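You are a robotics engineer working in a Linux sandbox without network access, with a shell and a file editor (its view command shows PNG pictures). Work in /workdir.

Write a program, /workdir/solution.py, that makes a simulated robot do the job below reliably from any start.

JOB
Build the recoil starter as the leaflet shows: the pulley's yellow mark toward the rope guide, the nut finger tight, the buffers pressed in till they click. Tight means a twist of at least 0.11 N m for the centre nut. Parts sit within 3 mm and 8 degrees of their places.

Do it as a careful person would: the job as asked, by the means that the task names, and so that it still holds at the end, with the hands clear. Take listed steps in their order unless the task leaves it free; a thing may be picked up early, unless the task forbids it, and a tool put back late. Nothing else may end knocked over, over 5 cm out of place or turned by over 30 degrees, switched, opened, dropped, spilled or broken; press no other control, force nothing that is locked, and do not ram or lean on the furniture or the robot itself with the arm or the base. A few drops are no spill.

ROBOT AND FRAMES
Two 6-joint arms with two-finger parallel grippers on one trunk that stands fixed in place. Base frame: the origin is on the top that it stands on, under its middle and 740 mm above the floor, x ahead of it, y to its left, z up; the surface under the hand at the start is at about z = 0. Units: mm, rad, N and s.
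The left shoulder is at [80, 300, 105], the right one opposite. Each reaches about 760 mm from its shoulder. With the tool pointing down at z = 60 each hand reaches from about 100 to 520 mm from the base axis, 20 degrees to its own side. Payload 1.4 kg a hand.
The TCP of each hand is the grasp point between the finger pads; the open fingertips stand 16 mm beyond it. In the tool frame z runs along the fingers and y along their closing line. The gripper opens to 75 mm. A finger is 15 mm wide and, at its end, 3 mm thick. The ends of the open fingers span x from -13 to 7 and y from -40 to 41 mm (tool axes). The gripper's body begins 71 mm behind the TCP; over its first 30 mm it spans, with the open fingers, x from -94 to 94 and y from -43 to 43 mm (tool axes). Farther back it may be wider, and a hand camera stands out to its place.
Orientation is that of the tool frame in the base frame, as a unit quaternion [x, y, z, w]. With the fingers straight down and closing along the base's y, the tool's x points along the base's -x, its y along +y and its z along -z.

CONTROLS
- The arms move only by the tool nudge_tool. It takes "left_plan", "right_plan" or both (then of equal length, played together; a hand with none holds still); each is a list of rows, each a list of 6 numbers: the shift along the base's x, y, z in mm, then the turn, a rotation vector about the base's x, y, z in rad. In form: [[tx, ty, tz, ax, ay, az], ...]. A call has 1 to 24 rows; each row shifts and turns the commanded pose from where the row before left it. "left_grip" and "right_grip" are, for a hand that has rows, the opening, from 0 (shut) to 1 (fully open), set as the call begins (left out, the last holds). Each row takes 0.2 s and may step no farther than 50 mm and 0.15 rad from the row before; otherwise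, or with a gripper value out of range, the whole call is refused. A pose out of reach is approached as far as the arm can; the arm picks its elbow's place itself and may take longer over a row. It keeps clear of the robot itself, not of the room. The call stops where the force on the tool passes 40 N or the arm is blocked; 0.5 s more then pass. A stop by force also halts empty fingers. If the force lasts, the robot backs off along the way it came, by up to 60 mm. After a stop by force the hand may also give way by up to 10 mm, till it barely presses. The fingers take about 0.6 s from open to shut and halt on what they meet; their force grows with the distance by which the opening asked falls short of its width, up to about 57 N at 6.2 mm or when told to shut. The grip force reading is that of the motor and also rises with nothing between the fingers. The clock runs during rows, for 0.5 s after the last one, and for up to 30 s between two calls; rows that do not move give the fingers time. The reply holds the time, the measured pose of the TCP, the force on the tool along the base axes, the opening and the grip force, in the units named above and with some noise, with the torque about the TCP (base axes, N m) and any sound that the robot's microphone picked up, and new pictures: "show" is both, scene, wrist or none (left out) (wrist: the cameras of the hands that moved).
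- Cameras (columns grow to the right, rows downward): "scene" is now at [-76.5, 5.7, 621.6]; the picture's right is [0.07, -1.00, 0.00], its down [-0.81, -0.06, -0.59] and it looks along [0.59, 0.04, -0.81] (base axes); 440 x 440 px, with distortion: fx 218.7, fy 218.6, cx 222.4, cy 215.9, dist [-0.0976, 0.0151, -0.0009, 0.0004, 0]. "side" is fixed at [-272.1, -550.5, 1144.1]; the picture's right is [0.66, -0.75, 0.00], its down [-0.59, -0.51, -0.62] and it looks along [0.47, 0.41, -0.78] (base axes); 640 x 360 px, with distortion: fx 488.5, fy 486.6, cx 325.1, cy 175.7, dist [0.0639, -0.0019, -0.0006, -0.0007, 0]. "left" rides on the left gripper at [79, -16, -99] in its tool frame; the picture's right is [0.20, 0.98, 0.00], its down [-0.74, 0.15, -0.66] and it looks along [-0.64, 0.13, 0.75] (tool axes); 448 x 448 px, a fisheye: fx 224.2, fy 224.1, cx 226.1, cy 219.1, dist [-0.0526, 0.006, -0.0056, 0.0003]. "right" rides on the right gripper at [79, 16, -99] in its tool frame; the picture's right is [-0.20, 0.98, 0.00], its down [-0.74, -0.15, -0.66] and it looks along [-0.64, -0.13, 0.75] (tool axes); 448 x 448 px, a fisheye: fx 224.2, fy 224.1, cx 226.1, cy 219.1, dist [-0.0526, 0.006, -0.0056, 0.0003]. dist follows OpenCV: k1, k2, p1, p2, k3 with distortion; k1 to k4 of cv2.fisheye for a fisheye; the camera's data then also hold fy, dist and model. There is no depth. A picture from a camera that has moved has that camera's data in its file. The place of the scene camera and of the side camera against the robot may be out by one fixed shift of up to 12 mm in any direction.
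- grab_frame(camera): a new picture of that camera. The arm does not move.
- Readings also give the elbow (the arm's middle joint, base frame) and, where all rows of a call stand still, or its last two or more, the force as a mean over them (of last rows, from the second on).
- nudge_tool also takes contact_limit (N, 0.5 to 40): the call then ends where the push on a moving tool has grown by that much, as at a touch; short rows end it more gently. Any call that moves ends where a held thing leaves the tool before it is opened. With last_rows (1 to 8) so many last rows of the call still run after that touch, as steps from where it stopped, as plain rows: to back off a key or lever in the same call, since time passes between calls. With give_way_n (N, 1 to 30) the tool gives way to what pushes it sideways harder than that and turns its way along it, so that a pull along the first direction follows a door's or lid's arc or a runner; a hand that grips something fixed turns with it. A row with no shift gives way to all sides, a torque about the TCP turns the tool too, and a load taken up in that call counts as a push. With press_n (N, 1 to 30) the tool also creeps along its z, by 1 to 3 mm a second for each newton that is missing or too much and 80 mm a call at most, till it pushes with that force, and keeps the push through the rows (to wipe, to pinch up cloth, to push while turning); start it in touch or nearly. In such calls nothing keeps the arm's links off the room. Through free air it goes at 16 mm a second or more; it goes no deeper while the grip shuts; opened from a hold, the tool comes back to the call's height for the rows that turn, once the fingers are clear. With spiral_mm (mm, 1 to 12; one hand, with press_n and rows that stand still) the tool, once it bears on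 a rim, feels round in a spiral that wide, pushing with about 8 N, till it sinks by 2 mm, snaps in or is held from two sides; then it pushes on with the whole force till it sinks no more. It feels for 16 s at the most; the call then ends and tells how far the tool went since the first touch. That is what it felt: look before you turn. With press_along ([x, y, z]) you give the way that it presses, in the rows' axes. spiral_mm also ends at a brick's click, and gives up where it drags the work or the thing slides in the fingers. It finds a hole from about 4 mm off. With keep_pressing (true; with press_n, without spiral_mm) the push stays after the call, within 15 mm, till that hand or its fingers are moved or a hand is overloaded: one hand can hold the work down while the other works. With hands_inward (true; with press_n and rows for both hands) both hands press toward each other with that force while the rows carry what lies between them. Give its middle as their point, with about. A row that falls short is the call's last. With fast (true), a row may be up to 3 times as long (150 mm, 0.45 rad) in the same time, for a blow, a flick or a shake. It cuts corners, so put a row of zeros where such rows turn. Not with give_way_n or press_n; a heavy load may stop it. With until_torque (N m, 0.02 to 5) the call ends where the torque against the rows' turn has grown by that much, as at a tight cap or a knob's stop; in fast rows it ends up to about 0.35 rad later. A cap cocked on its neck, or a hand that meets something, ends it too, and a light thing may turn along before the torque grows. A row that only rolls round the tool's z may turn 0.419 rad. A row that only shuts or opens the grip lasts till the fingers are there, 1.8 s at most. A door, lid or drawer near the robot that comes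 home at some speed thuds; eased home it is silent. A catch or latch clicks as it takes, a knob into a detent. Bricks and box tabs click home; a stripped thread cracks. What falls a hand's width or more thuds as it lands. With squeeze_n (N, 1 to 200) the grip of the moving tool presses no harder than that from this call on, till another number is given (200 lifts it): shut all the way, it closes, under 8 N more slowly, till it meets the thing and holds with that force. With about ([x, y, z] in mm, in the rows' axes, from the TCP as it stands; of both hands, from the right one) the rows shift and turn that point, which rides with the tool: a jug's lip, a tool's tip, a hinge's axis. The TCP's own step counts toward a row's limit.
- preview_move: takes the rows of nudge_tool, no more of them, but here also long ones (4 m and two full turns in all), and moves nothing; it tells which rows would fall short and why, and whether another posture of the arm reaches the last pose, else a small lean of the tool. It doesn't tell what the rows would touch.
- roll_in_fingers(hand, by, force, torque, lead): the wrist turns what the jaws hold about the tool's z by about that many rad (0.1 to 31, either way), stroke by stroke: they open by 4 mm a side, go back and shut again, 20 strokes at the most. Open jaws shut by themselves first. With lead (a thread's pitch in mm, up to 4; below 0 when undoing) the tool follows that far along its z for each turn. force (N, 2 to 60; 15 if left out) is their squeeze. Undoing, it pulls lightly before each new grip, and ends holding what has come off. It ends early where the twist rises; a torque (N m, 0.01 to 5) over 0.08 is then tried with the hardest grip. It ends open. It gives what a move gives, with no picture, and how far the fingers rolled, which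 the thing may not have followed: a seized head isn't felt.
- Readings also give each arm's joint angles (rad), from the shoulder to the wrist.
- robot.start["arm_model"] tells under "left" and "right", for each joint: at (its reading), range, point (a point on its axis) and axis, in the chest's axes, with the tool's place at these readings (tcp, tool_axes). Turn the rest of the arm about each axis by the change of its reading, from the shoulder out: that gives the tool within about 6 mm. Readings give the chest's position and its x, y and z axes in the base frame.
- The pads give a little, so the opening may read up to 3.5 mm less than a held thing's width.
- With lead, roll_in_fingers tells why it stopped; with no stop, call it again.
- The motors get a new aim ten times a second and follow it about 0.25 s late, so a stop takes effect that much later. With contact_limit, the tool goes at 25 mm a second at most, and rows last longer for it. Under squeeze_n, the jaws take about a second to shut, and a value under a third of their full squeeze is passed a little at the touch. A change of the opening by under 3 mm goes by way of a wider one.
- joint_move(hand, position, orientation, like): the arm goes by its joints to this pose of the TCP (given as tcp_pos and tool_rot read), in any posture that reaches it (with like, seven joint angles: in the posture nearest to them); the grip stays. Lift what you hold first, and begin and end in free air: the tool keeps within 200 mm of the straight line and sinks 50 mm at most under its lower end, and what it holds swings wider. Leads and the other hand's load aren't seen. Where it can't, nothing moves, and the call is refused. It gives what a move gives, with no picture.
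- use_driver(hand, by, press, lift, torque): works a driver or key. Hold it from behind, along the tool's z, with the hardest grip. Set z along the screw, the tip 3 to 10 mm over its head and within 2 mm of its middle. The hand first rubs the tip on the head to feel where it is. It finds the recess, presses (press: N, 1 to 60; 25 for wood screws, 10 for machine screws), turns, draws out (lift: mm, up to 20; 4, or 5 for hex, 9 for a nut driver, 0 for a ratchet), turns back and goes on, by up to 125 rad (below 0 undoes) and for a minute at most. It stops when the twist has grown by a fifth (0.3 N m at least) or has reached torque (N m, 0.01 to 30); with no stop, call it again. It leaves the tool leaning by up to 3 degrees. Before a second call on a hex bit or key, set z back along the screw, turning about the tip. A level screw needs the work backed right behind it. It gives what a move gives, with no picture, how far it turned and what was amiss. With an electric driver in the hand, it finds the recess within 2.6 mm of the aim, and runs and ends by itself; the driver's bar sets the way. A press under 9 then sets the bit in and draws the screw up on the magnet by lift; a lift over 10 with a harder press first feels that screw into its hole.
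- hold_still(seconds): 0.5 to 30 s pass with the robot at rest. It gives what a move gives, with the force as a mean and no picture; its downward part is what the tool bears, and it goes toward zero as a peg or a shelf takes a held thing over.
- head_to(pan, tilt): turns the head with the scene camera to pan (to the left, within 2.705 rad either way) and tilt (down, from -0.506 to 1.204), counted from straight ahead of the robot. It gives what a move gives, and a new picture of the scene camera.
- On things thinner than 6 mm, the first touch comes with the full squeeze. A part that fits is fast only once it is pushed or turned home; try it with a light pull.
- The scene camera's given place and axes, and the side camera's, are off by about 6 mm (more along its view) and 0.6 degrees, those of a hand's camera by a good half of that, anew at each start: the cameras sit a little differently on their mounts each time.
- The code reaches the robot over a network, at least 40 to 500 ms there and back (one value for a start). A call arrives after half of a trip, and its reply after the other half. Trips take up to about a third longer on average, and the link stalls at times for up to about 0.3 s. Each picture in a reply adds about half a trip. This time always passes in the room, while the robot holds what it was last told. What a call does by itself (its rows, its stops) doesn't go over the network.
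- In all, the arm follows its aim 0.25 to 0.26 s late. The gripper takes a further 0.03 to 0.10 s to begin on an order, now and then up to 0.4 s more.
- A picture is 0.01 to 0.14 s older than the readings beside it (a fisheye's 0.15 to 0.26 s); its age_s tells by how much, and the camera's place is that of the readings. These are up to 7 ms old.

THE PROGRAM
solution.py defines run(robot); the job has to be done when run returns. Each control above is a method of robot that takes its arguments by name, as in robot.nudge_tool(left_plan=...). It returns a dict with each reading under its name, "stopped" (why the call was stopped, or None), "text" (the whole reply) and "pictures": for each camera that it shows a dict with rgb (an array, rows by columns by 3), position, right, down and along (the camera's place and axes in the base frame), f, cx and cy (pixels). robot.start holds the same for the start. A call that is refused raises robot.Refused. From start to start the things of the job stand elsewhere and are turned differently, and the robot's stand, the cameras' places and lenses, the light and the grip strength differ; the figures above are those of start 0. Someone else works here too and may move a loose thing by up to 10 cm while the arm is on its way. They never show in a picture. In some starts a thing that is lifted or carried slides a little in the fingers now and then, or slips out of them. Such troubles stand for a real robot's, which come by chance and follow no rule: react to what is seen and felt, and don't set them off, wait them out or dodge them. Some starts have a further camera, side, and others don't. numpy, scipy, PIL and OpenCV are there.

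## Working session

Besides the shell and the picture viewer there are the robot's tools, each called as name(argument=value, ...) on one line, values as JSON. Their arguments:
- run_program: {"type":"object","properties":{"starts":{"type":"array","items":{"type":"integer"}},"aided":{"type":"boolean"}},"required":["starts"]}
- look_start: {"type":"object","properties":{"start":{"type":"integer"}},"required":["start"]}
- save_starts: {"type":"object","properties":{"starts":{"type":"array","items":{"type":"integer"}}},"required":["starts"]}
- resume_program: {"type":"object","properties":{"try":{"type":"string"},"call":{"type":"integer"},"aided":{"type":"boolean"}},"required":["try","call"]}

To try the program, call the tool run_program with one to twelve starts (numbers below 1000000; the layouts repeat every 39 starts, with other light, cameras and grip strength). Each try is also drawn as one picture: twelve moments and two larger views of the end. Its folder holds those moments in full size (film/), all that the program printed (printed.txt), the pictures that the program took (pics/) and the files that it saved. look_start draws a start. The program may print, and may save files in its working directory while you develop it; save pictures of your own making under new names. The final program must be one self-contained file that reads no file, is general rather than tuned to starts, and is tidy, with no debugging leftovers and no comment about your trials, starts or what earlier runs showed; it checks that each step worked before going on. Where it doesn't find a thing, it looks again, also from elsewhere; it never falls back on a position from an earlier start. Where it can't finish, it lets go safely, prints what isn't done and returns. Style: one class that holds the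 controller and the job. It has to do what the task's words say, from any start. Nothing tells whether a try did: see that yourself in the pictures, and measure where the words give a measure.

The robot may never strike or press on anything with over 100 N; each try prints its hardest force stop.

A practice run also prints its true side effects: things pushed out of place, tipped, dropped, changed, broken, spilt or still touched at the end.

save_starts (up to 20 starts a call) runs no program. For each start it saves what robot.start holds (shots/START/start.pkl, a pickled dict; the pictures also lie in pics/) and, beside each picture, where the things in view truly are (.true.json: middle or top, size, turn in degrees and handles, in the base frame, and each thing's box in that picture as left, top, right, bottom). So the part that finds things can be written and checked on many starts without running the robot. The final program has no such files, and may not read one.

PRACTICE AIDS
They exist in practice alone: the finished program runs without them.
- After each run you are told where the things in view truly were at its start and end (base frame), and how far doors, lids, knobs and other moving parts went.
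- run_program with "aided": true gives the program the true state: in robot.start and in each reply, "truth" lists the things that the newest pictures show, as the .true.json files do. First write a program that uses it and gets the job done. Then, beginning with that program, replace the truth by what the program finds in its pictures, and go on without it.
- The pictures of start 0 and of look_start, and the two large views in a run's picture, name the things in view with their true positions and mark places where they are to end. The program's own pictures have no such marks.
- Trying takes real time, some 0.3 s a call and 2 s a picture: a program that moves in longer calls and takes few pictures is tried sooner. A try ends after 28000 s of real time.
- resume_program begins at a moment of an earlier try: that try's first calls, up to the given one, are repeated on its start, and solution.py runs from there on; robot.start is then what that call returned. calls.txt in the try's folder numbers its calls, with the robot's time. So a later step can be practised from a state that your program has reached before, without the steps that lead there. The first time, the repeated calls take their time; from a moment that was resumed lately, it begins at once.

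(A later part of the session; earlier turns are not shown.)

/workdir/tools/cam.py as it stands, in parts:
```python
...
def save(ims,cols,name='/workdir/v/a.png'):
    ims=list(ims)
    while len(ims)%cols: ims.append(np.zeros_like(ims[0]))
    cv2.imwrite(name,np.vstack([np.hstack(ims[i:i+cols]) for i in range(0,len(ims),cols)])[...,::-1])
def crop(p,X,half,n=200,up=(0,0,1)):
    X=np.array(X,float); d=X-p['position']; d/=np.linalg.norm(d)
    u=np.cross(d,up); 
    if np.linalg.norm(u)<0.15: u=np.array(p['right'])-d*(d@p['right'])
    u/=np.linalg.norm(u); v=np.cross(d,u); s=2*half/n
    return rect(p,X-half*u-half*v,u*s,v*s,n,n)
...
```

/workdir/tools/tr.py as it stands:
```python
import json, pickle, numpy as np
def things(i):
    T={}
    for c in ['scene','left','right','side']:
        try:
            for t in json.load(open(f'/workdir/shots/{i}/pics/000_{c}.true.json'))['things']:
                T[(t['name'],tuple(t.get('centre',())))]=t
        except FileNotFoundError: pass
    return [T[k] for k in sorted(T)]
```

```bash
cd /workdir; cat tools/debug_head.py; cat tools/replay.py; ls mains; cat tools/sheet.py; cat lg
```

```text
import sys, pickle, time, traceback, glob, os
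np.set_printoptions(precision=2, suppress=True, linewidth=200)
UNITS = np.array([1, 1, 1, DEG, DEG, DEG])
CALLS = [0, 0, 0.0]
_LOG = [None]
NAME={'spring cassette':'cassette','spring cover disc':'disc','rope pulley':'pulley','pawl':'pawl','friction bush':'bush','pawl retainer':'retainer','centre nut':'nut','rope guide':'guide','air baffle':'baffle','corner buffer':'buffer','shim board':'shim board','starter parts board':'parts board'}
def DEBUG(*a):
    if _LOG[0] is None:
        print(*a)
    else:
        print('[c%d p%d t%.0f]' % tuple(CALLS), *[('%.2f' % x if isinstance(x, float) else x) for x in a], file=_LOG[0], flush=True)
class Spy:
    def __init__(s, robot):
        s.r = robot; s.start = robot.start; s.Refused = robot.Refused; s.last_truth = robot.start.get('truth'); _LOG[0] = open('log.txt', 'w'); s.raw = open('raw.txt', 'w')
    def __getattr__(s, name):
        def f(**k):
            o = getattr(s.r, name)(**k); CALLS[0] += 1; CALLS[1] += len(o.get('pictures') or {}); CALLS[2] = o.get('time_s', CALLS[2])
            s.last_truth = o.get('truth')
            print('#', CALLS[0], name, {a: (np.round(np.sum(b, 0), 2).tolist(), len(b)) if 'plan' in a else b for a, b in k.items()}, file=s.raw); print(o.get('text'), file=s.raw, flush=True)
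            return o
        return f
def pack(v):
    d = {k: x for k, x in vars(v).items() if k not in ('blockers', 'rgb')}; d['png'] = cv2.imencode('.png', v.rgb)[1]; return d
def unpack(d):
    v = SimpleNamespace(**d); v.rgb = cv2.imdecode(v.png, 1); del v.png
    v.blockers = [(FINGER[side], v.tool @ shift(y=side * v.gap / 2)) for side in (-1, 1)]; return v
def CK(b, tag=''):
    state = {k: x for k, x in vars(b).items() if k not in ('robot', 'reply', 'snapshot', 'views', 'prepare')}
    pickle.dump(dict(state=state, calls=list(CALLS)), open('ck_%d_%.1f.pkl' % (CALLS[0], CALLS[2]), 'wb'))
    return 'CK %s cpu %.0f' % (tag, time.process_time())
def begin(robot):
    """A spied builder; on a resumed run, with the state of the newest checkpoint of that moment."""
    R = Spy(robot); t = robot.start['time_s']; b = StarterBuilder(R)
    if t > 0:
        import base64, zlib; f = min(SAVED, key=lambda k: abs(k - t)); S = pickle.loads(zlib.decompress(base64.b64decode(SAVED[f])))
        vars(b).update(S['state']); CALLS[:] = S['calls']; DEBUG('resumed', f)
    snap = b.snapshot
    def snapshot(h, *a):
        v = snap(h, *a); v.truth = R.last_truth; v.call = CALLS[0]
        with open('views.pkl', 'ab') as o:
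            d = pack(v); d['png'] = cv2.imencode('.webp', v.rgb, [cv2.IMWRITE_WEBP_QUALITY, 101])[1] if 0 else None
            d.update(n=len(R.shots), housing=b.housing); pickle.dump(d, o)
        R.shots.append(v); return v
    R.shots = []; b.snapshot = snapshot
    return R, b, t > 0
def TRUE(b, kind):
    return [(t['centre'], t['yaw'], t['tilt']) for t in (getattr(b.robot, 'last_truth', None) or []) if NAME.get(t['name']) == kind]
def SURVEY(b, V):
    pickle.dump(dict(views=[pack(v) for v in V], state={k: x for k, x in vars(b).items() if k not in ('robot', 'reply', 'snapshot', 'prepare')}), open('survey.pkl', 'wb'))
    return 'survey saved'
from dev import *
import json
from tr import things
def replay(d):
    i=int(d.split('start')[1])
    class R: start=pickle.load(open(f'shots/{i%39}/start.pkl','rb'))
    b=StarterBuilder(R); V=[]; n={h:0 for h in HANDS}; first=None
    point=red_patches(make_view(R.start['pictures']['scene']))[0]
    for f in sorted(glob.glob(d+'/pics/*.png')):
        h=f.split('_')[-1][:-4]
        if '/000_' in f or h not in HANDS: continue
        p=cam.load(f); R.grab_frame=lambda camera:dict(pictures={h:p}); n[h]+=1; first=first or h; N=7+(h==first)
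        if n[h]<=N:
            v=b.snapshot(h); found=housing_in(v,point)
            if b.housing is None: b.housing=shift(*found.pose[:2,3])@turn(heading(found.pose[:,0])*Z)
            b.note_housing(v,found); V.append(v)
            if n[h]==N: b.find_mount(h,V[-N:]); b.adjust_arm(h,h==first)
        else: V.append(b.look(h))
    pickle.dump(dict(views=[pack(b.place_view(v)) for v in V],state={k:x for k,x in vars(b).items() if k not in('robot','reply')}),open(f'data/sv{i}.pkl','wb'))
if __name__=='__main__':
    for d in sys.argv[1:]: print(d); replay(d)
base.py
fric.py
full.py
prep.py
shape.py
spiral.py
survey.py
sweep.py
t1.py
t2.py
t3.py
t4.py
t47.py
t5.py
t6.py
touch.py
import sys,glob,os,json
from PIL import Image,ImageDraw
d='/workdir/runs/%03d_start%s/pics/'%(int(sys.argv[1]),sys.argv[2]); lo,hi=int(sys.argv[3]),int(sys.argv[4]); S=int(os.environ.get('S',224)); C=int(os.environ.get('C',6)); K=int(os.environ.get('K',70))
fs=sorted(glob.glob(d+'*.png'),key=lambda p:int(os.path.basename(p).split('_')[0]))
fs=[f for f in fs if lo<=int(os.path.basename(f).split('_')[0])<=hi][:int(os.environ.get('N',24))]
im=Image.new('RGB',(S*C,S*((len(fs)+C-1)//C)))
for i,f in enumerate(fs):
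    t=Image.open(f).convert('RGB').crop((K,K,448-K,448-K)).resize((S,S),Image.LANCZOS); ImageDraw.Draw(t).text((2,2),os.path.basename(f)[:-4]+' '+str([round(x) for x in json.load(open(f[:-3]+'json'))['position']]),fill='yellow'); im.paste(t,(i%C*S,i//C*S))
im.save('/workdir/v/a.png')
#!/bin/bash
# ./lg RUN START [from-call]
grep -v 'cand\|  housing' /workdir/runs/$(printf %03d $1)_start$2/log.txt | awk -v c=${3:-0} '{n=substr($1,3)+0; if (n>=c) print}' | sed 's/array//g; s/; the commanded pose is now the measured one//; s/stopped in row [0-9]* ([a-z]* hand): the/STOP/; s/np.float64//g; s/  */ /g; s/, /,/g; s/\.0\b//g; s/ p[0-9]* t[0-9]*\]/]/' | cut -c1-${W:-170}
```

```bash
cd /workdir; cat src/f_finding.py; cat src/c_parts.py
```

```text
# ---------------------------------------------------------------- finding things on the bench

CELL = 2.0
GOOD_FIT, POOR_FIT = 0.3, 0.22


def middle_of(kind, pose):
    return carry(pose, BODY[kind].middle)


def top_of(kind, pose):
    return np.r_[middle_of(kind, pose)[:2], carry(pose, BODY[kind].corners)[:, 2].max()]


def resting(kind, rest, yaw, spot):
    """The pose of a thing that lies in that way and heading, with its middle over the spot."""
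    pose = turn(yaw * Z) @ rest
    pose[:3, 3] = spot - np.r_[middle_of(kind, pose)[:2], carry(pose, BODY[kind].corners)[:, 2].min()]
    return pose


def headings(kind, rest, step):
    """Headings, about a step apart, in which a thing that lies in that way looks different."""
    period = 2 * np.pi / (KIND[kind].order if abs(rest[2, 2]) > 0.9 else 1 + KIND[kind].reversible)
    return np.linspace(0, period, int(np.ceil(period / step - 0.01)), endpoint=False)


def ground(points, things):
    """The height of the bench, or of the flat things on it, under each point."""
    flat_points = points.reshape(-1, 3)
    heights = np.zeros(len(flat_points))
    for blocks, pose in things:
        near = np.flatnonzero(apart(flat_points, pose[:, 3]) < 120)
        for block in blocks:
            top = carry(pose, (block[2] + block[5] - 0.1) * Z)
            level = top[2] - (flat_points[near, :2] - top[:2]) @ pose[:2, 2] / pose[2, 2]
            on = distances(room_of([([block], pose)]), np.c_[flat_points[near, :2], level])[0] < 0
            heights[near[on]] = np.maximum(heights[near[on]], level[on] + 0.1)
    return heights.reshape(points.shape[:-1])


def settled(kind, pose, floors):
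    """The pose without the small lean and the gap under it that are errors of sight."""
    ups = np.vstack([(rest @ symmetries(kind))[:, 2, :3] for rest in KIND[kind].rests]) @ pose[:3, :3].T
    lean = np.cross(ups[ups[:, 2].argmax()], Z)
    if np.linalg.norm(lean) * BODY[kind].radius < 2.4:
        middle = shift(*middle_of(kind, pose))
        pose = middle @ turn(lean) @ inverse(middle) @ pose
    corners = carry(pose, BODY[kind].corners)
    gap = corners[:, 2].min() - ground(corners, floors).max()
    return shift(z=-gap * (abs(gap) < 3)) @ pose


def mosaic(views, points, others):
    """The colours of a grid of points, each from the views that show it best."""
    coarse = points[::3, ::3]
    total, weights = np.zeros(points.shape, np.float32), np.full(points.shape[:2], 1e-20, np.float32)
    for view in views:
        ray = view.pose[:3, 3] - coarse
        weight = 250 * ray[..., 2] ** 2 / np.linalg.norm(ray, axis=-1) ** 3
        near = weight > 0.13
        near[near] = visible(view, coarse[near], others)
        weight = ndimage.binary_erosion(near, border_value=1) * weight ** 7
        weight = np.kron(weight, np.ones((3, 3)))[:points.shape[0], :points.shape[1]]
        for window in ndimage.find_objects(np.uint8(weight > 0)):
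            total[window] += colours_at(view, points[window])[0] * weight[window][..., None]
            weights[window] += weight[window]
    return np.where(weights[..., None] > 1e-12, total / weights[..., None], WOOD).astype(np.float32)


@functools.lru_cache(maxsize=None)
def stencil(kind, yaw):
    """A filter that answers to the thing's footprint and against the band round it."""
    body = BODY[kind]
    band = 3 if body.radius < 20 else 5
    half = CELL * (int(body.radius / CELL) + band + 2)
    points = carry(turn(-yaw * Z), grid((-half, -half), (half + 1, half + 1), CELL)) + body.middle * [1, 1, 0]
    inner = np.any([inside(body, points + z * Z) for z in (0.7, 5)], axis=0)
    if body.radius < 20:
        inner = ndimage.binary_fill_holes(inner)
    outer = ndimage.binary_dilation(inner, iterations=band + 2) & ~ndimage.binary_dilation(inner, iterations=2)
    return np.float32(inner / inner.sum() - outer / outer.sum())


def coloured_as(kind, rgb):
    return likeness(rgb, "grey" if BODY[kind].colour == "black" or kind == "disc" else BODY[kind].colour)


def likely_places(kind, rgb, free):
    """Cells of a mosaic where the colours suggest the thing, each with a heading and how strongly they do."""
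    likes = [coloured_as(kind, rgb)]
    if kind == "shim board":
        likes = [np.maximum(likes[0], likeness(rgb, "steel"))]
    if kind == "nut":
        likes.append(likeness(rgb, "white"))
    yaws = headings(kind, np.eye(4), 15 * DEG) if kind in FLAT_THINGS else [0.0]
    answers = np.max([[cv2.filter2D(like, -1, stencil(kind, yaw)) for yaw in yaws] for like in likes], axis=0)
    best = answers.max(0) * free
    peaks = np.argwhere((best == ndimage.maximum_filter(best, int(0.4 * BODY[kind].radius) + 2)) & (best > 0.12))
    peaks = sorted(map(tuple, peaks), key=lambda cell: -best[cell])[:40]
    return [(cell, yaws[answers[(..., *cell)].argmax()], best[cell]) for cell in peaks]


def best_views(views, kind, point, others, count=3):
    """The nearest views that show the surroundings of the point from above."""
    radius = 0.5 * BODY[kind].radius
    around = point + radius * np.array([X, -X, Y, -Y, 0.3 * Z])
    ranked, others = [], [(body, pose) for body, pose in others if body is not SHAFT]
    for view in views:
        ray = view.pose[:3, 3] - point
        distance = np.linalg.norm(ray)
        if distance < 330 + 4 * radius + 0.4 * ray[2] and ray[2] > 0.42 * distance:
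            share = visible(view, around, others).mean()
            if share > 0.7:
                ranked.append((distance ** 1.5 / np.sqrt(ray[2]) / share, view))
    return [view for _, view in sorted(ranked, key=lambda pair: pair[0])[:count]]


def match(kind, spot, yaw, views, others, floors, thoroughly):
    """The pose that fits the views best, among all the ways in which the thing can lie (or lean) at the spot."""
    body = BODY[kind]
    level, loose = spread(8, 8, 2, 0.6, 0.6, 20), spread(3, 3, 3, 9, 9, 9)
    scale = views[0].focal[0] / np.linalg.norm(views[0].pose[:3, 3] - spot)
    reach = np.array([3, 2.2, 1.6, 1.2]) * max(1.2, scale * (1.2 + body.radius / 30))

    def likeliest(starts, prior, count):
        return sorted((fit(body, pose, views[:2], prior, reach, others) for pose in starts), key=lambda f: -f.merit)[:count]

    def refined(pose, prior, trust):
        found = fit(body, pose, views, prior, (3, 2, 2, 1.5) if prior is level else (4, 3, 3, 2, 2, 1.5, 1.5), others)
        corners = carry(found.pose, body.corners)
        trust *= ramp(max((corners[:, 2] - ground(corners, floors)).min(), -corners[:, 2].min()), 10, 3)
        toppled = kind == "guide" and tilt_of(found.pose) > 30 * DEG
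        found.score, found.merit = trust * found.score, trust * found.merit * (1 - 0.2 * toppled)
        return found

    rough = likeliest([resting(kind, rest, angle, spot) for rest in KIND[kind].rests
                       for angle in ([yaw] if body.radius > 70 else headings(kind, rest, KIND[kind].step))], level, 4)
    fits = [refined(f.pose, level, 1.0) for f in rough] + [refined(f.pose, loose, 0.9) for f in rough[:3] if len(views) > 1]
    if thoroughly and body.radius < 20 and len(views) > 1 and scale > 1 and 0.15 < max(f.score for f in fits) < 0.55:
        chance = np.random.default_rng(0)
        leaning = [resting(kind, turn(angles), 0, spot + chance.normal(0, (3, 3, 1)))
                   for angles in Rotation.random(200, chance).as_rotvec()]
        fits += [refined(f.pose, loose, 0.82) for f in likeliest(leaning, spread(5, 5, 3, 14, 14, 14), 10)]
    return max(fits, key=lambda f: f.merit)


def hull(kind, points, views, others, room):
    """From 0 to 1, how well each free point of a stack of grids has the thing's colour in all the views that show it.

    In the shade of the housing, colours are redder.
    """
    def alike(rgb, seen):
        reddened = coloured_as(kind, rgb * [0.72, 1, 1]) * ramp(rgb[..., 1], 90, 60)
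        return np.maximum(coloured_as(kind, rgb), reddened) * seen

    likes = np.array([[alike(*colours_at(view, layer)) for layer in points] for view in views])
    likely, filled = likes.sum(0) > 0.8, np.zeros(points.shape[:3])
    likely[likely] = np.concatenate([distances(room, some).min(0) > 0 for some in np.array_split(points[likely], 40)])
    shown = np.array([visible(view, points[likely], [pair for pair in others if pair[0] is not SHAFT]) for view in views])
    filled[likely] = ((likes[:, likely] * shown).sum(0) / np.maximum(shown.sum(0), 1.6)) ** 2
    return filled


def astray(kind, centre, span, views, others, room):
    """The best fit of a thing that leans or hangs anyhow within a span of the centre, or None."""
    body, chance = BODY[kind], np.random.default_rng(0)
    half = span + body.radius
    low, cell = centre * [1, 1, 0] - [half, half, 0], max(1.5, half / 36)
    points = np.array([grid(low, centre + half, cell, z) for z in np.arange(0, STUD_TOP + 10, cell)])
    filled = hull(kind, points, views, others, room)
    seeds = points[filled > 0.6]
    if not len(seeds):
        return None
    filled = ndimage.gaussian_filter(filled, 0.7) - ndimage.uniform_filter(filled, int(2 * body.radius / cell))
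    inner = body.low + body.cell * chance.choice(np.argwhere(body.voxels)[:, ::-1], 60) - body.middle

    def coverage(axes, middles):
        cells = (inner @ axes.transpose(0, 2, 1) + middles[:, None] - low) / cell
        return ndimage.map_coordinates(filled.T, cells.transpose(2, 0, 1), order=1).mean(1)

    axes = Rotation.random(20000, chance).as_matrix()
    middles = chance.choice(seeds, len(axes)) - (axes @ chance.choice(inner, len(axes))[..., None])[..., 0]
    best = np.argsort(-coverage(axes, middles))[:80]
    axes, middles = axes[best], middles[best]
    for size in np.geomspace(0.25, 0.02, 150):
        tried = (Rotation.from_rotvec(chance.normal(0, size, middles.shape)).as_matrix() @ axes,
                 middles + chance.normal(0, 0.5 * size * body.radius, middles.shape))
        better = coverage(*tried) > coverage(axes, middles)
        axes[better], middles[better] = tried[0][better], tried[1][better]
    best = np.argsort(-coverage(axes, middles))[:24]
    poses = [shift(*middle) @ turn(angles) @ shift(*-body.middle)
             for middle, angles in zip(middles[best], Rotation.from_matrix(axes[best]).as_rotvec())]
    fits = [fit(body, pose, views, spread(5, 5, 5, 12, 12, 12), (9, 7, 5, 4, 3, 2, 1.5), others) for pose in poses]
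    borne = [f for f in fits if -4 < distances(room, carry(f.pose, body.edges[:, 0])).min() < 4]
    return max(borne, key=lambda f: f.merit, default=None)


def refit(kind, pose, views, others, thoroughly):
    """The best fit of a thing near the pose in which it is expected."""
    fits = [fit(BODY[kind], pose, views, spread(3, 3, 1.5, 1, 1, 5), others=others)]
    for angle in (0, -15, 15, -30, 30)[:thoroughly * (5 if KIND[kind].order == 1 else 1)]:
        fits.append(fit(BODY[kind], pose @ turn(angle * DEG * Z), views, spread(3, 3, 3, 4, 4, 12), (9, 6, 4, 3, 2, 1.5), others))
    fits[0].merit *= 1.06
    return max(fits, key=lambda f: f.merit)


def by_its_mark(kind, pose, views, others):
    """The pose of the cassette or the pulley, turned to where the pictures show its tab or mark, if they clearly do."""
    (colour, mark, drum), yaws = MARKS[kind], np.arange(360) * DEG
    points = np.array([carry(pose @ turn(yaw * Z), mark) for yaw in yaws])
    like, count = np.zeros((2, len(yaws)))
    for view in views:
        seen = visible(view, points.reshape(-1, 3), [(drum, pose), *others]).reshape(points.shape[:2])
        like, count = like + (seen * likeness(colours_at(view, points)[0], colour)).sum(1), count + seen.sum(1)
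    share = ndimage.gaussian_filter1d(like / (count + 6), 1.5, mode="wrap")
    return pose @ turn(yaws[share.argmax()] * Z) if share.max() > np.percentile(share, 75) + 0.3 else pose


def fit_in_hand(kind, pose, view, others):
    """The fit, in the tool's frame, of a part that may have slid or swung between the fingers."""
    body = BODY[kind]
    best = fit(body, pose, [view], spread(0.7, 0.3, 0.5, 1, 1.5, 1.5), (5, 4, 3, 2, 1.5), others)
    across = unit(np.cross(middle_of(kind, pose) - view.pose[:3, 3], Y))
    slid = max((fit(body, shift(*slide * across + 12 * Z) @ turn(swing * DEG * Y) @ shift(z=-12) @ pose, [view],
                    spread(2, 0.3, 2, 1, 8, 2), (6, 5, 4, 3, 2, 1.5), others, pose)
                for slide in (-8, -4, 0, 4, 8) for swing in (-14, 0, 14)), key=lambda f: f.score)
    return slid if slid.score > max(1.15 * best.score + 0.03, 0.36) else best


def overlap(a, b):
    """Whether two finds are the same thing on the bench."""
    share = apart(middle_of(a.kind, a.pose), middle_of(b.kind, b.pose)) / max(BODY[find.kind].radius for find in (a, b))
    if a.kind in FLAT_THINGS or b.kind in FLAT_THINGS:
        return a.kind in FLAT_THINGS and b.kind in FLAT_THINGS and share < 0.8
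    return share < 0.75


# ---------------------------------------------------------------- the kit
# The housing's frame: z along the shaft from the bench up, the rope guide's notch toward -y.

PLATE_TOP, FLOOR, NOTCH, RIM, SHAFT_TOP, STUD_TOP, SOCKET = 18.0, 22.5, 37.0, 52.0, 68.2, 90.3, 52.0
PAWL_HOLE, HUB_TOP = 18.0, 23.3
PLATE = np.array([87.5, 71.5])
NUT_SEAT, THREAD, LEAD, FLAT = 78.8, 6.2, 1.0, np.pi / 3
PAWL_OUTLINE = np.array([[-4, -3], [0, -6], [3.5, -4.2], [5, 1], [2.5, 8], [-2, 15], [-6, 18], [-7, 17.3]])
HEXAGON = 8.0 * np.c_[np.sin(-np.arange(6) * np.pi / 3), np.cos(np.arange(6) * np.pi / 3)]


def housing_solid():
    shells = [shell(rounded_square(66, 14), PLATE_TOP, RIM),
              shell(rounded_square(62, 10), FLOOR, RIM, hole=True),
              shell(oblong(-6.5, 6.5, -67, -60), NOTCH, RIM, hole=True)]
    for x, y in SOCKET * np.array(CORNERS):
        shells += [shell(circle(10.4, x, y), FLOOR, RIM - 0.8), shell(circle(5.8, x, y), RIM - 0.8, RIM + 2.9),
                   shell(circle(5, x, y), RIM - 12, RIM + 2.9, hole=True)]
    paint = [flat(oblong(-3, 3, -61, -43.5), FLOOR)]
    for k, x, (y, facing) in itertools.product(range(4), range(-40, 41, 8), ((-66, -Y), (-62, Y))):
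        if k or abs(x) > 20:
            wall = turn(k * np.pi / 2 * Z)
            paint.append((carry(wall, np.insert(oblong(x - 1.6, x + 1.6, 26.3, 46), 1, y, 1)), carry(wall, facing)))
    return solid("red", shells, paint, 4.0, 0.8)


HOUSING = housing_solid()
SHAFT = solid("steel", [shell(circle(6.9), FLOOR, SHAFT_TOP - 2, (SHAFT_TOP, -1.8)),
                        shell(circle(2.8), SHAFT_TOP, STUD_TOP - 1, (STUD_TOP, -0.8))])
RING = solid("red", [shell(circle(30.5), FLOOR, FLOOR + 4), shell(circle(27), FLOOR, FLOOR + 4, hole=True),
                     shell(oblong(25, 32, -5, 5), FLOOR, FLOOR + 4, hole=True)], (), 20)
BODY = {
    "cassette": solid("black", [shell(circle(25.9), (0, -0.4), 0.5, 10.8), shell(oblong(24, 32.6, -3.6, 3.6), 0.5, 10.8),
                                shell(circle(7.6), 0, 11, hole=True)], [flat(circle(23), 10.4)], 2.0),
    "disc": solid("steel", [shell(circle(26), 0, 1.5), shell(circle(7.5), 0, 1.5, hole=True)], (), 1.5, 0.4),
    "pulley": solid("white", [shell(circle(42), 0, 2.5), shell(circle(38), 2.5, 9), shell(circle(42), 9, 11.3),
                              shell(circle(27), 11.3, HUB_TOP), shell(circle(7.4), 0, HUB_TOP, hole=True)],
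                    [flat(circle(3.2, x, 0), HUB_TOP) for x in (-PAWL_HOLE, PAWL_HOLE)]
                    + [flat(oblong(-3.5, 3.5, -41, -28), 11.3)], 2.0),
    "pawl": solid("green", [shell(PAWL_OUTLINE, 0, 8), shell(circle(2.6), (-9, -1.0), -8, 0)], (), 1.0, 0.3),
    "bush": solid("brass", [shell(circle(9.75), 0, 8, (9, -1.0)), shell(circle(7.3), 0, 9, hole=True)], (), 1.0, 0.3),
    "retainer": solid("black", [shell(circle(24), 0, 2), shell(circle(10.5), 2, 11),
                                shell(circle(3.5), 0, 11, hole=True)]),
    "nut": solid("steel", [shell(HEXAGON, 0, 12), shell(circle(3.5), 0, 12, hole=True)], (), 1.0, 0.3, True),
    "guide": solid("brass", [shell(oblong(-10, 10, -7.5, -2.5), 0, 18), shell(oblong(-10, 10, 2.5, 7.5), 0, 18),
                             shell(oblong(-6, 6, -3, 3), 3, 18)], (), 1.0, 0.3),
    "baffle": solid("black", [shell(rounded_square(66, 14), 0, 2.7), shell(circle(48.9), 2.7, 15),
                              shell(circle(44.8), 0, 15, hole=True)]
                    + [shell(circle(8, x, y), 0, 2.7, hole=True) for x, y in SOCKET * np.array(CORNERS)], (), 3.0, 0.6),
    "buffer": solid("blue", [shell(circle(4.6), (0, -1.2), 1.5, 10), shell(circle(9.2), (10, -1.0), 11, 20, (21, -1.0))],
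                    (), 1.0, 0.3),
    "shim board": solid("pale", [shell(oblong(-36, 36, -36, 36), 0, 11), shell(oblong(11, 19, -28, 28), 11, 18),
                                 shell(oblong(-19, -11, -28, 28), 11, 18)], (), 2.5, 0.8),
    "parts board": solid("pale", [shell(oblong(-90, 90, -56, 56), 0, 18)], (), 4.0, 1.2),
}
SHEET = solid("white", [shell(oblong(-210, 210, 0, 310), -4, 0)], (), 10, 1.0)
COLUMN = solid("black", [shell(circle(45), 0, 400)], (), 50, 5.0)

# What shows how a round part is turned: its colour, points on it, and the body that can hide them.
MARKS = {"cassette": ("black", np.array([*itertools.product((28.5, 30.2, 32), np.linspace(-3.2, 3.2, 5), (4, 7, 10))]),
                      solid("black", [shell(circle(27), 0, 11.5)], (), 50, 1.0)),
         "pulley": ("yellow", np.array([*itertools.product((-2.5, 0, 2.5), np.linspace(-40, -30, 6), [11.8])]), BODY["pulley"])}


def kind_of(count=1, order=24, rests=(), stands=(np.eye(4),), reversible=False, step=30, entry=0.0, drop=0.0):
    """order: how often it looks the same in a full turn; rests: turns by which it can lie other than upright;
    stands: those in which it may be laid down; entry: how far over its seat it meets what guides it there;
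    drop: how far over its seat it is let go."""
    return SimpleNamespace(count=count, order=order, rests=[np.eye(4), *rests], stands=stands, reversible=reversible,
                           step=step * DEG, entry=entry - drop, drop=drop)


QUARTERS = [turn(k * np.pi / 2 * Z) for k in range(4)]
ON_SIDE, ON_FLANK, UPSIDE_DOWN = turn(np.pi / 2 * X), turn(np.pi / 2 * Y), turn(np.pi * X)
PAWL_ON_BACK, PAWL_ON_BELLY = (turn(-np.pi / 2 * Y) @ turn(angle * DEG * Z) for angle in (-8.4, 153))
KIND = {
    "cassette": kind_of(order=1, step=15, entry=68),
    "disc": kind_of(entry=57, drop=4),
    "pulley": kind_of(order=1, step=12, entry=55.5),
    "pawl": kind_of(2, 1, [PAWL_ON_BACK, PAWL_ON_BELLY, UPSIDE_DOWN], [PAWL_ON_BACK, UPSIDE_DOWN], entry=9),
    "bush": kind_of(rests=[ON_SIDE], stands=[np.eye(4), ON_SIDE], reversible=True, entry=32, drop=3.5),
    "retainer": kind_of(entry=22),
    "nut": kind_of(order=6, rests=[ON_FLANK], stands=[np.eye(4), ON_FLANK], reversible=True, step=20, entry=5.5),
    "guide": kind_of(order=2, rests=[ON_SIDE, ON_FLANK], entry=18),
    "baffle": kind_of(order=4, entry=28),
    "buffer": kind_of(4, rests=[ON_SIDE, UPSIDE_DOWN], stands=[ON_SIDE], entry=10),
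    "shim board": kind_of(order=2),
    "parts board": kind_of(order=2),
}
TWINS = {"bush", "guide"}, {"cassette", "retainer"}
FLAT_THINGS = ("parts board", "shim board", "baffle")

# The leaflet's steps in their order, with the parts' seats on the housing; those of the pawls are on the pulley.
SEATS = {
    "cassette": [shift(z=FLOOR)],
    "disc": [shift(z=FLOOR + 11)],
    "pulley": [shift(z=FLOOR + 12.5)],
    "pawl": [half @ shift(PAWL_HOLE, 0, HUB_TOP) for half in QUARTERS[::2]],
    "bush": [shift(z=FLOOR + 12.5 + HUB_TOP)],
    "retainer": [shift(z=NUT_SEAT - 11)],
    "nut": [shift(z=NUT_SEAT + THREAD) @ turn(angle * DEG * Z) for angle in (0, 15, 30, 45)],
    "guide": [shift(0, -64, NOTCH - 3)],
    "baffle": [shift(z=RIM)],
    "buffer": [shift(x, y, RIM - 7) for x, y in SOCKET * np.array(CORNERS)],
}
```

```bash
cd /workdir; for s in 339 343; do echo == $s; ./py - <<E
L=[l.split() for l in open('runs/052_start$s/calls.txt')]
out='';prev=0
for l in L:
    n,t,c=int(l[0]),float(l[1]),l[3]
    if n%50==1: out+='\n%4d %5.0f '%(n,t)
    out+={'preview_move':'p','nudge_tool':'n','grab_frame':'G'}.get(c,'?')+('(%d)'%(t-prev) if t-prev>12 else '')
    prev=t
print(out)
E
done; ls runs/*/pics 2>/dev/null | wc -l; du -sh runs shots pics
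```

```text
== 339

   1     0 pnpnpnpnpnnGpnnGpnnGpnnnGpnnGpnnGpnnGpnnGpnpnnnGpn
  51    97 nGpnnGpnnGpnnGpnnGpnnGpnnnGpnnGpnnnGpnnGpnnGpnnGpn
 101   189 nGpnnpnnGpnnGpnnGpnnGpnnGpnnnGpnnGp(30)nnGpnnnGpppnnGn
 151   304 nnnnpnnGnnnnnnnnnnnnnnnnnnnnnpnnGpnnGpnnGpnnnGpppn
 201   388 nGnnnnnnpnnGnnnnnnnnnnnnnnnpnnGpnnnGpnnGpnnGpppnnG
 251   472 nnnnnpnnnGnnnnnnnnnnnnnnnnnnnnnnnpnnGpnnnGpnnGpnnn
 301   557 GnpppnnGnnnnnpnnnGnnnnnnnpnnnGpnnGpnnpppnnnGnnnnnn
 351   656 npnnnnGnnnnnnnnnnpnnpnnnGpnnnGnpppnnGnnnnnnnnnGpnn
 401   749 GpnnnGpnnGpnnnGnpppnnGnnnnnpnnGnnnnnnnnnpnnnGpnnGn
 451   842 pppnnGnnnnnnpnnnGnnnnnnnnnnnGnnnnnnnnnnnnnnnnnGnnn
 501   919 nnnnnnnnnnnGnnnnnnnnnnnnnnGnnnnnnnnnnnnnnnnnnGnnnn
 551   992 nnnnnnnnnnnnnnnnGnnnnnnnnnnnnnnnnnnpnnGpnnnGpnnGpn
 601  1072 nGpnnnGpnnGpnnGpnnGpnnppppnnnGnnnnnpnnpnnGpnnnGpnn
 651  1176 GpnnGpnnGpnpppppnnnGnnnnnnpnnpnnnGpnnnGpnnGpnnGppp
 701  1274 nnGpnnGpppnnGnnnnnnpnnnnnnnnpnnGpnnnGpnnnGpnnGnppp
 751  1373 nnGnnnnnnpnnnnnnnnpnnpnnnGpnnnGpnpnnGpnnnGpppnnGnn
 801  1486 nnnpnnGnnnnnnnnnnnnnnnnnnnnnnnnpnnGpnnnGpnnpnnnGpn
 851  1586 nnGn(20)ppnnpppnnnGnnnnnnpnnnnnnnnnpnnGpnnnGn(13)ppppnnnGn
 901  1712 nnnnnnnnnnpnnnGpnnnGpnnGpnnGpnnnGnpppppnnnGnnnnnpn
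 951  1806 nnnnnnnnpnnGpnnnGpnnnGnpppnnGnnnnnpnnGnnnnnnnpnnnG
1001  1893 pnnGpnnnGnpppnnnnGnnnnnpnnnGnnnnnnnnnpnnGpnnGpnnnG
1051  2010 pnnGpnnnGpnnGpnnGpnnGpnnGpnnGpnnGpnnGpnnGpnnnGpnnG
1101  2099 pnnGpnnGpnpnnnGpnnGpnnGpnnGpnnGpnnnGpnnGpnnGpnnGpn
1151  2191 nGnpppnnGnnnnnpnnnnnnnnnpnnGpnnnGpnnGpnnnGn(15)pppnnGn
1201  2293 nnnnpnnGnnnnnnnnnnnnpnnpnnGpnnnGpnnGpnnnGpnnGpnnnG
1251  2394 pnnGpnnnGnpppnnGnnnnnnpnnnnGnnnnnnnnnnnnnnpnnGpnnn
1301  2486 GpnpnnnGpnnnGpnnGpnnGpnnnGpnnpnnGpnnnGpnnGpnnGp(12)nnG
1351  2611 pnnnGn(16)pppnnGnnnnnnpnnnGnnnnnnnnnnnnnpnnGpnnnGpnnGp
1401  2720 nnnGpnnGnnnnnnnnnnnnnnnnnnnnnnnnnnnnnnnnnnnnnnnnnn
1451  2865 nnnnnnnnnnnnnnnnnnnnnnnnnnnnnnnnnnnnnnnnnnnnnnnnnn
1501  2988 nnnnpnnGpnnnGnppppnnnGnnnnnpnnnnnnnnnpnnGpnnnGn(20)ppp
1551  3094 nnGnnnnnpnnnGnnnnnnnnnnnnnnnGnnnnnnnnnnnnnGnnnnnnn
1601  3170 nnnnnnnnnnnGnnnnnnnnnnnnnGnnnnnnnnnnnnnnnnnnnGnnnn
1651  3243 nnnnnnnnnnnnnnnnnGnnnnnnnnnnpnnnGpnnnGpnnGpnnnGnpp
1701  3332 pnnGnnnnnpnnnnGnnnnnnnnnnnnnnnnpnnnGpnnGpnnGpnnGnp
1751  3420 ppnnGnnnnnnpnnGnnnnnnnnnnnnnnnnpnnGpnnnGnpppnnnGnn
1801  3507 nnnnnnpnnGpnnnGpnnpnnnGpnnGnpppnnGnnnnnpnnGnnnnnnn
1851  3601 nnnnnnnnpnpnnnGpnnGp(12)nnGpnnnGnpppnnGnnnnnpnnnnnnnnn
1901  3710 npnnnnGpnnnGp(15)npppnnnGnnpnnpnnnGpnnnGpnnnnGp(16)nnnpppn
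1951  3866 nnGnnnnnnpnnnGnnnnnnnnnnnnnnnnnnGnnnnnnnnnpnnpnnnG
2001  3948 pnnGpnnnGpnpnnnGpnnnGpnnnpppnnpppnnnGnnnnnpnnnGnnn
2051  4067 nnnnnnnnnpnnpnnGpnnGpnnnGpnn
== 343

   1     0 pnpnpnpnpnnGpnnGpnnGpnnGpnnGpnnGpnnGpnnGpnpnnnGpnn
  51    78 GpnnGpnnGpnnGpnnGpnnGpnnnGpnnGpnnnGpnnGpnnGpnnGnGp
 101   149 nnGpnnpnnGnGpnnGpnnGpnnGpnnGpnnnGpnnnGp(30)nnGpnnnGppp
 151   249 npppppppnnGnnnnnpnnnnnnnpnnGpnnnGpppnnGnnnnnnpnnGn
 201   317 nnnnnnnnnnnnnnnnnnpnnGpnnGpnnGpnnnGpppnnnGnnnnnpnn
 251   386 GnnnnnnnnnnnnnnnnnpnnGpnnGpnnGpnnnGpnnGpnnnGpnnGpn
 301   465 nnGpppnnGnnnnnpnnnGnnnnnnnnnnnnnnnnpnnGpnnnGpnnGpn
 351   537 nGnpppnnGnnnnnnpnnGnnnnnnnnpnpnnGpnnnGn(13)pppnnGnnnnn
 401   621 pnnnGnnnnnnnnnnnnnpnpnnnGpnnnGpnpnnnGpnnnGn(12)pppnnGn
 451   723 nnnnnpnnGnnnnnnnnpnnnGpnnnGpnnpppnnnGnnnnnnpnnnGnn
 501   805 nnnnnnnpnnGpnnnGnpppnnGnnnnnnnnGpnnGpnnnGnpppnnGnn
 551   875 nnnnnnGpnnGpnnnGpnnGpnnnGpppnnGnnnnnnnnGpnnGpnnnGp
 601   945 nnGpnnGpnpnnnGpnnnGpnnnpppnnnGnnnnnpnnnnnnnnpnnGpn
 651  1036 nnGnpppnnGnnnnnnpnnnnGnnnnnnnnnnnpnnGpnnnGp(12)nnGpnnn
 701  1116 GpnnGpnnnGpnpnnnGpnnnGpnnnpppnnnGnnnnnnpnnGnnnnnnn
 751  1205 nnnnnnnnnpnnGpnnnGpnnGpnnnGpnnGpnnGpnnnnGpnnpnnGpn
 801  1296 nnGpnnGpnnnGnpppnnGnnnnnpnnGnnnnnnnnnnnnpnpnnnGpnn
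 851  1374 nGpnnGnnnnnnnnnpnnGpnnGpnnGp(21)nnGnnnnnnnnpnnGpnnGpnn
 901  1472 nGp(15)nnGpnnGpnnGn(25)pppnnnGnnnnnnpnnnGpnnGnpppnnGnnnnnp
 951  1579 nnnGpnnGpnnGp(19)nnGpnnGpnnGp(15)nnGpnnGpnnnGp(19)nnGpnnGpnnGn(33)
1001  1725 ppnnnnnpnnGpnnGpnnnGp(14)npnnnGppnnnGpnnnnGpnnGpnnnGpn
1051  1846 nGpnnGpnnGpnnGpnnGpnnnGppnnnGpnnGpnnnGpnnnGpnpnnnG
1101  1934 pnnnGpnnnGp(18)nnGpnnGpnnGn(34)ppnnnnnnpnnGpnnGpnnnnGpnnGp
1151  2075 nnGpnnGp(29)nnGpnnnGpnnGp(18)nnGpnnGpnnGp(30)nnGpnnGpnnGp(28)nnGpn
1201  2243 nnGpnnGpnnGpnnnGp(16)nnGpnnGpnnGp(21)nnGpnnGpnnGp(26)nnGpnnnGp
1251  2388 nnGpnnnGpnnGpnnGpnnnGpnnnGpnnGpnnGpnnGpnnnGpnnGpnn
1301  2481 Gp(17)nnGpnnGpnnGpnnGpnnGpnnGp(15)npnnnGpnnnGpnnnnGpnnGpnn
1351  2615 nGpnnGpnnGpnnGpnnGp(25)npnnnGpnnGpnnnGp(16)nnpnnnGpnnnGpnn
1401  2759 nnGpnnGpnnnGpnnGnnpnnGpnnGn(19)ppnnnnnnpnnnGpnnGp(17)nnGpn
1451  2873 nGpnnnGp(13)npnnGpnnnGpnnnGp(19)nnGpnnGpnnpnnGpnnnGp(13)nnnGpp
1501  3028 nnnGpnnnGpnnnGpnnGpnnGpnnnGpnnGpnnnGpnnGpnnnGppnnn
1551  3118 GppnnnGpnnGpnnGpnnnGpnpnnnGpnnGpnnnGp(20)nnGpnnGpnnGpn
1601  3232 nnGpnnGpnnGpnnnGp(19)nnGpnnnGpnnGpnnnGp(19)nnGpnnGpnnnGn(21)np
1651  3381 n
0
1.5G	runs
141M	shots
4.0K	pics
```

```bash
cd /workdir
cat > solution.py <<'E'
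def run(robot):
    for camera in ("scene", "left", "right"):
        robot.grab_frame(camera=camera)
E
./py - <<'E'
from PIL import Image
im=Image.open('runs/052_start339/film.png').convert('RGB')
o=Image.new('RGB',(1440,800))
for k,i in enumerate((3,4,5,6,7,8)):
    x,y=60+320*(i%4),200*(i//4)
    o.paste(im.crop((x+30,y+30,x+150,y+130)).resize((480,400),Image.LANCZOS),(k%3*480,k//3*400))
o.save('v/f339.png')
E
```

```text
(no output)
```

View /workdir/v/f339.png

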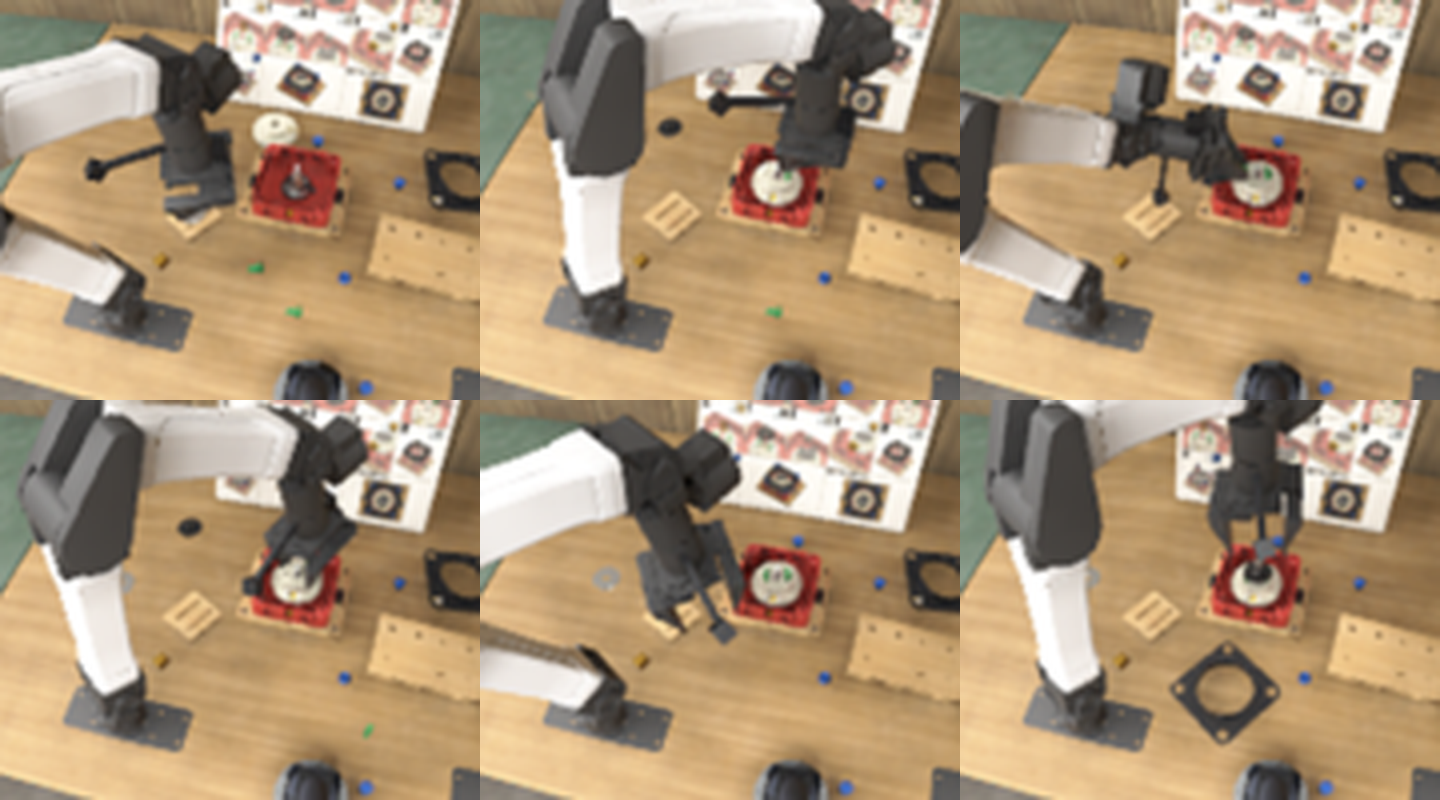

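resume_program(try="052_start339", call=236, aided=true)

```text
start 339: the program ran to its end; ended at 448 s after 3 calls; force stops 0; side effects: none; picture: runs/053_start339/film.png
truly, at the start (base frame, mm): spring cassette middle [254.0, 430.0, 6.0], turned -7.0 degrees; spring cover disc middle [259.0, 254.0, 19.0], turned -125.0 degrees; rope pulley middle [479.0, 161.0, 13.0], turned 6.0 degrees; pawl middle [130.0, 49.0, 4.0], turned -96.0 degrees; pawl middle [189.0, 125.0, 4.0], turned -79.0 degrees; pawl retainer middle [456.0, 327.0, 6.0], turned 119.0 degrees; rope guide middle [162.0, 277.0, 9.0], turned -29.0 degrees; air baffle middle [439.0, -198.0, 13.0], turned 10.0 degrees; centre nut middle [379.0, -156.0, 17.0], turned 136.0 degrees; corner buffer middle [463.0, 74.0, 11.0], turned 151.0 degrees; corner buffer middle [199.0, -18.0, 11.0], turned -164.0 degrees; corner buffer middle [400.0, -84.0, 11.0], turned 139.0 degrees; corner buffer middle [33.0, -75.0, 11.0], turned 162.0 degrees; base gasket middle [450.0, -410.0, 19.0], turned -90.0 degrees; shim board middle [259.0, 254.0, 9.0], turned -125.0 degrees; cylinder barrel middle [255.0, -378.0, 30.0], turned -90.0 degrees
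truly, at the end (base frame, mm): spring cassette middle [340.0, 87.0, 28.0], turned -90.0 degrees; spring cover disc middle [340.0, 90.0, 34.0], turned -47.0 degrees; rope pulley middle [479.0, 161.0, 13.0], turned 6.0 degrees; pawl middle [130.0, 49.0, 4.0], turned -96.0 degrees; pawl middle [189.0, 125.0, 4.0], turned -79.0 degrees; pawl retainer middle [456.0, 327.0, 6.0], turned 119.0 degrees; rope guide middle [162.0, 277.0, 9.0], turned -29.0 degrees; air baffle middle [439.0, -198.0, 13.0], turned 10.0 degrees; centre nut middle [379.0, -156.0, 17.0], turned 136.0 degrees; corner buffer middle [463.0, 74.0, 11.0], turned 151.0 degrees; corner buffer middle [199.0, -18.0, 11.0], turned -164.0 degrees; corner buffer middle [400.0, -84.0, 11.0], turned 139.0 degrees; corner buffer middle [33.0, -75.0, 11.0], turned 162.0 degrees; cylinder barrel middle [255.0, -378.0, 30.0], turned -90.0 degrees; new piston middle [250.0, -470.0, 18.0], turned -90.0 degrees; piston pin middle [245.0, -542.0, 16.0], turned -90.0 degrees
```

```bash
cd /workdir; d=$(ls -d runs/053*); ls $d $d/pics $d/film | head -60
```

```text
runs/053_start339:
calls.txt
film
film.png
pics
printed.txt
solution.py

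runs/053_start339/film:
00_0s.png
01_24s.png
02_49s.png
03_79s.png
04_104s.png
05_125s.png
06_160s.png
07_191s.png
08_238s.png
09_325s.png
10_381s.png
11_448s.png

runs/053_start339/pics:
275_left.json
275_left.png
276_scene.json
276_scene.png
277_left.json
277_left.png
278_right.json
278_right.png
```

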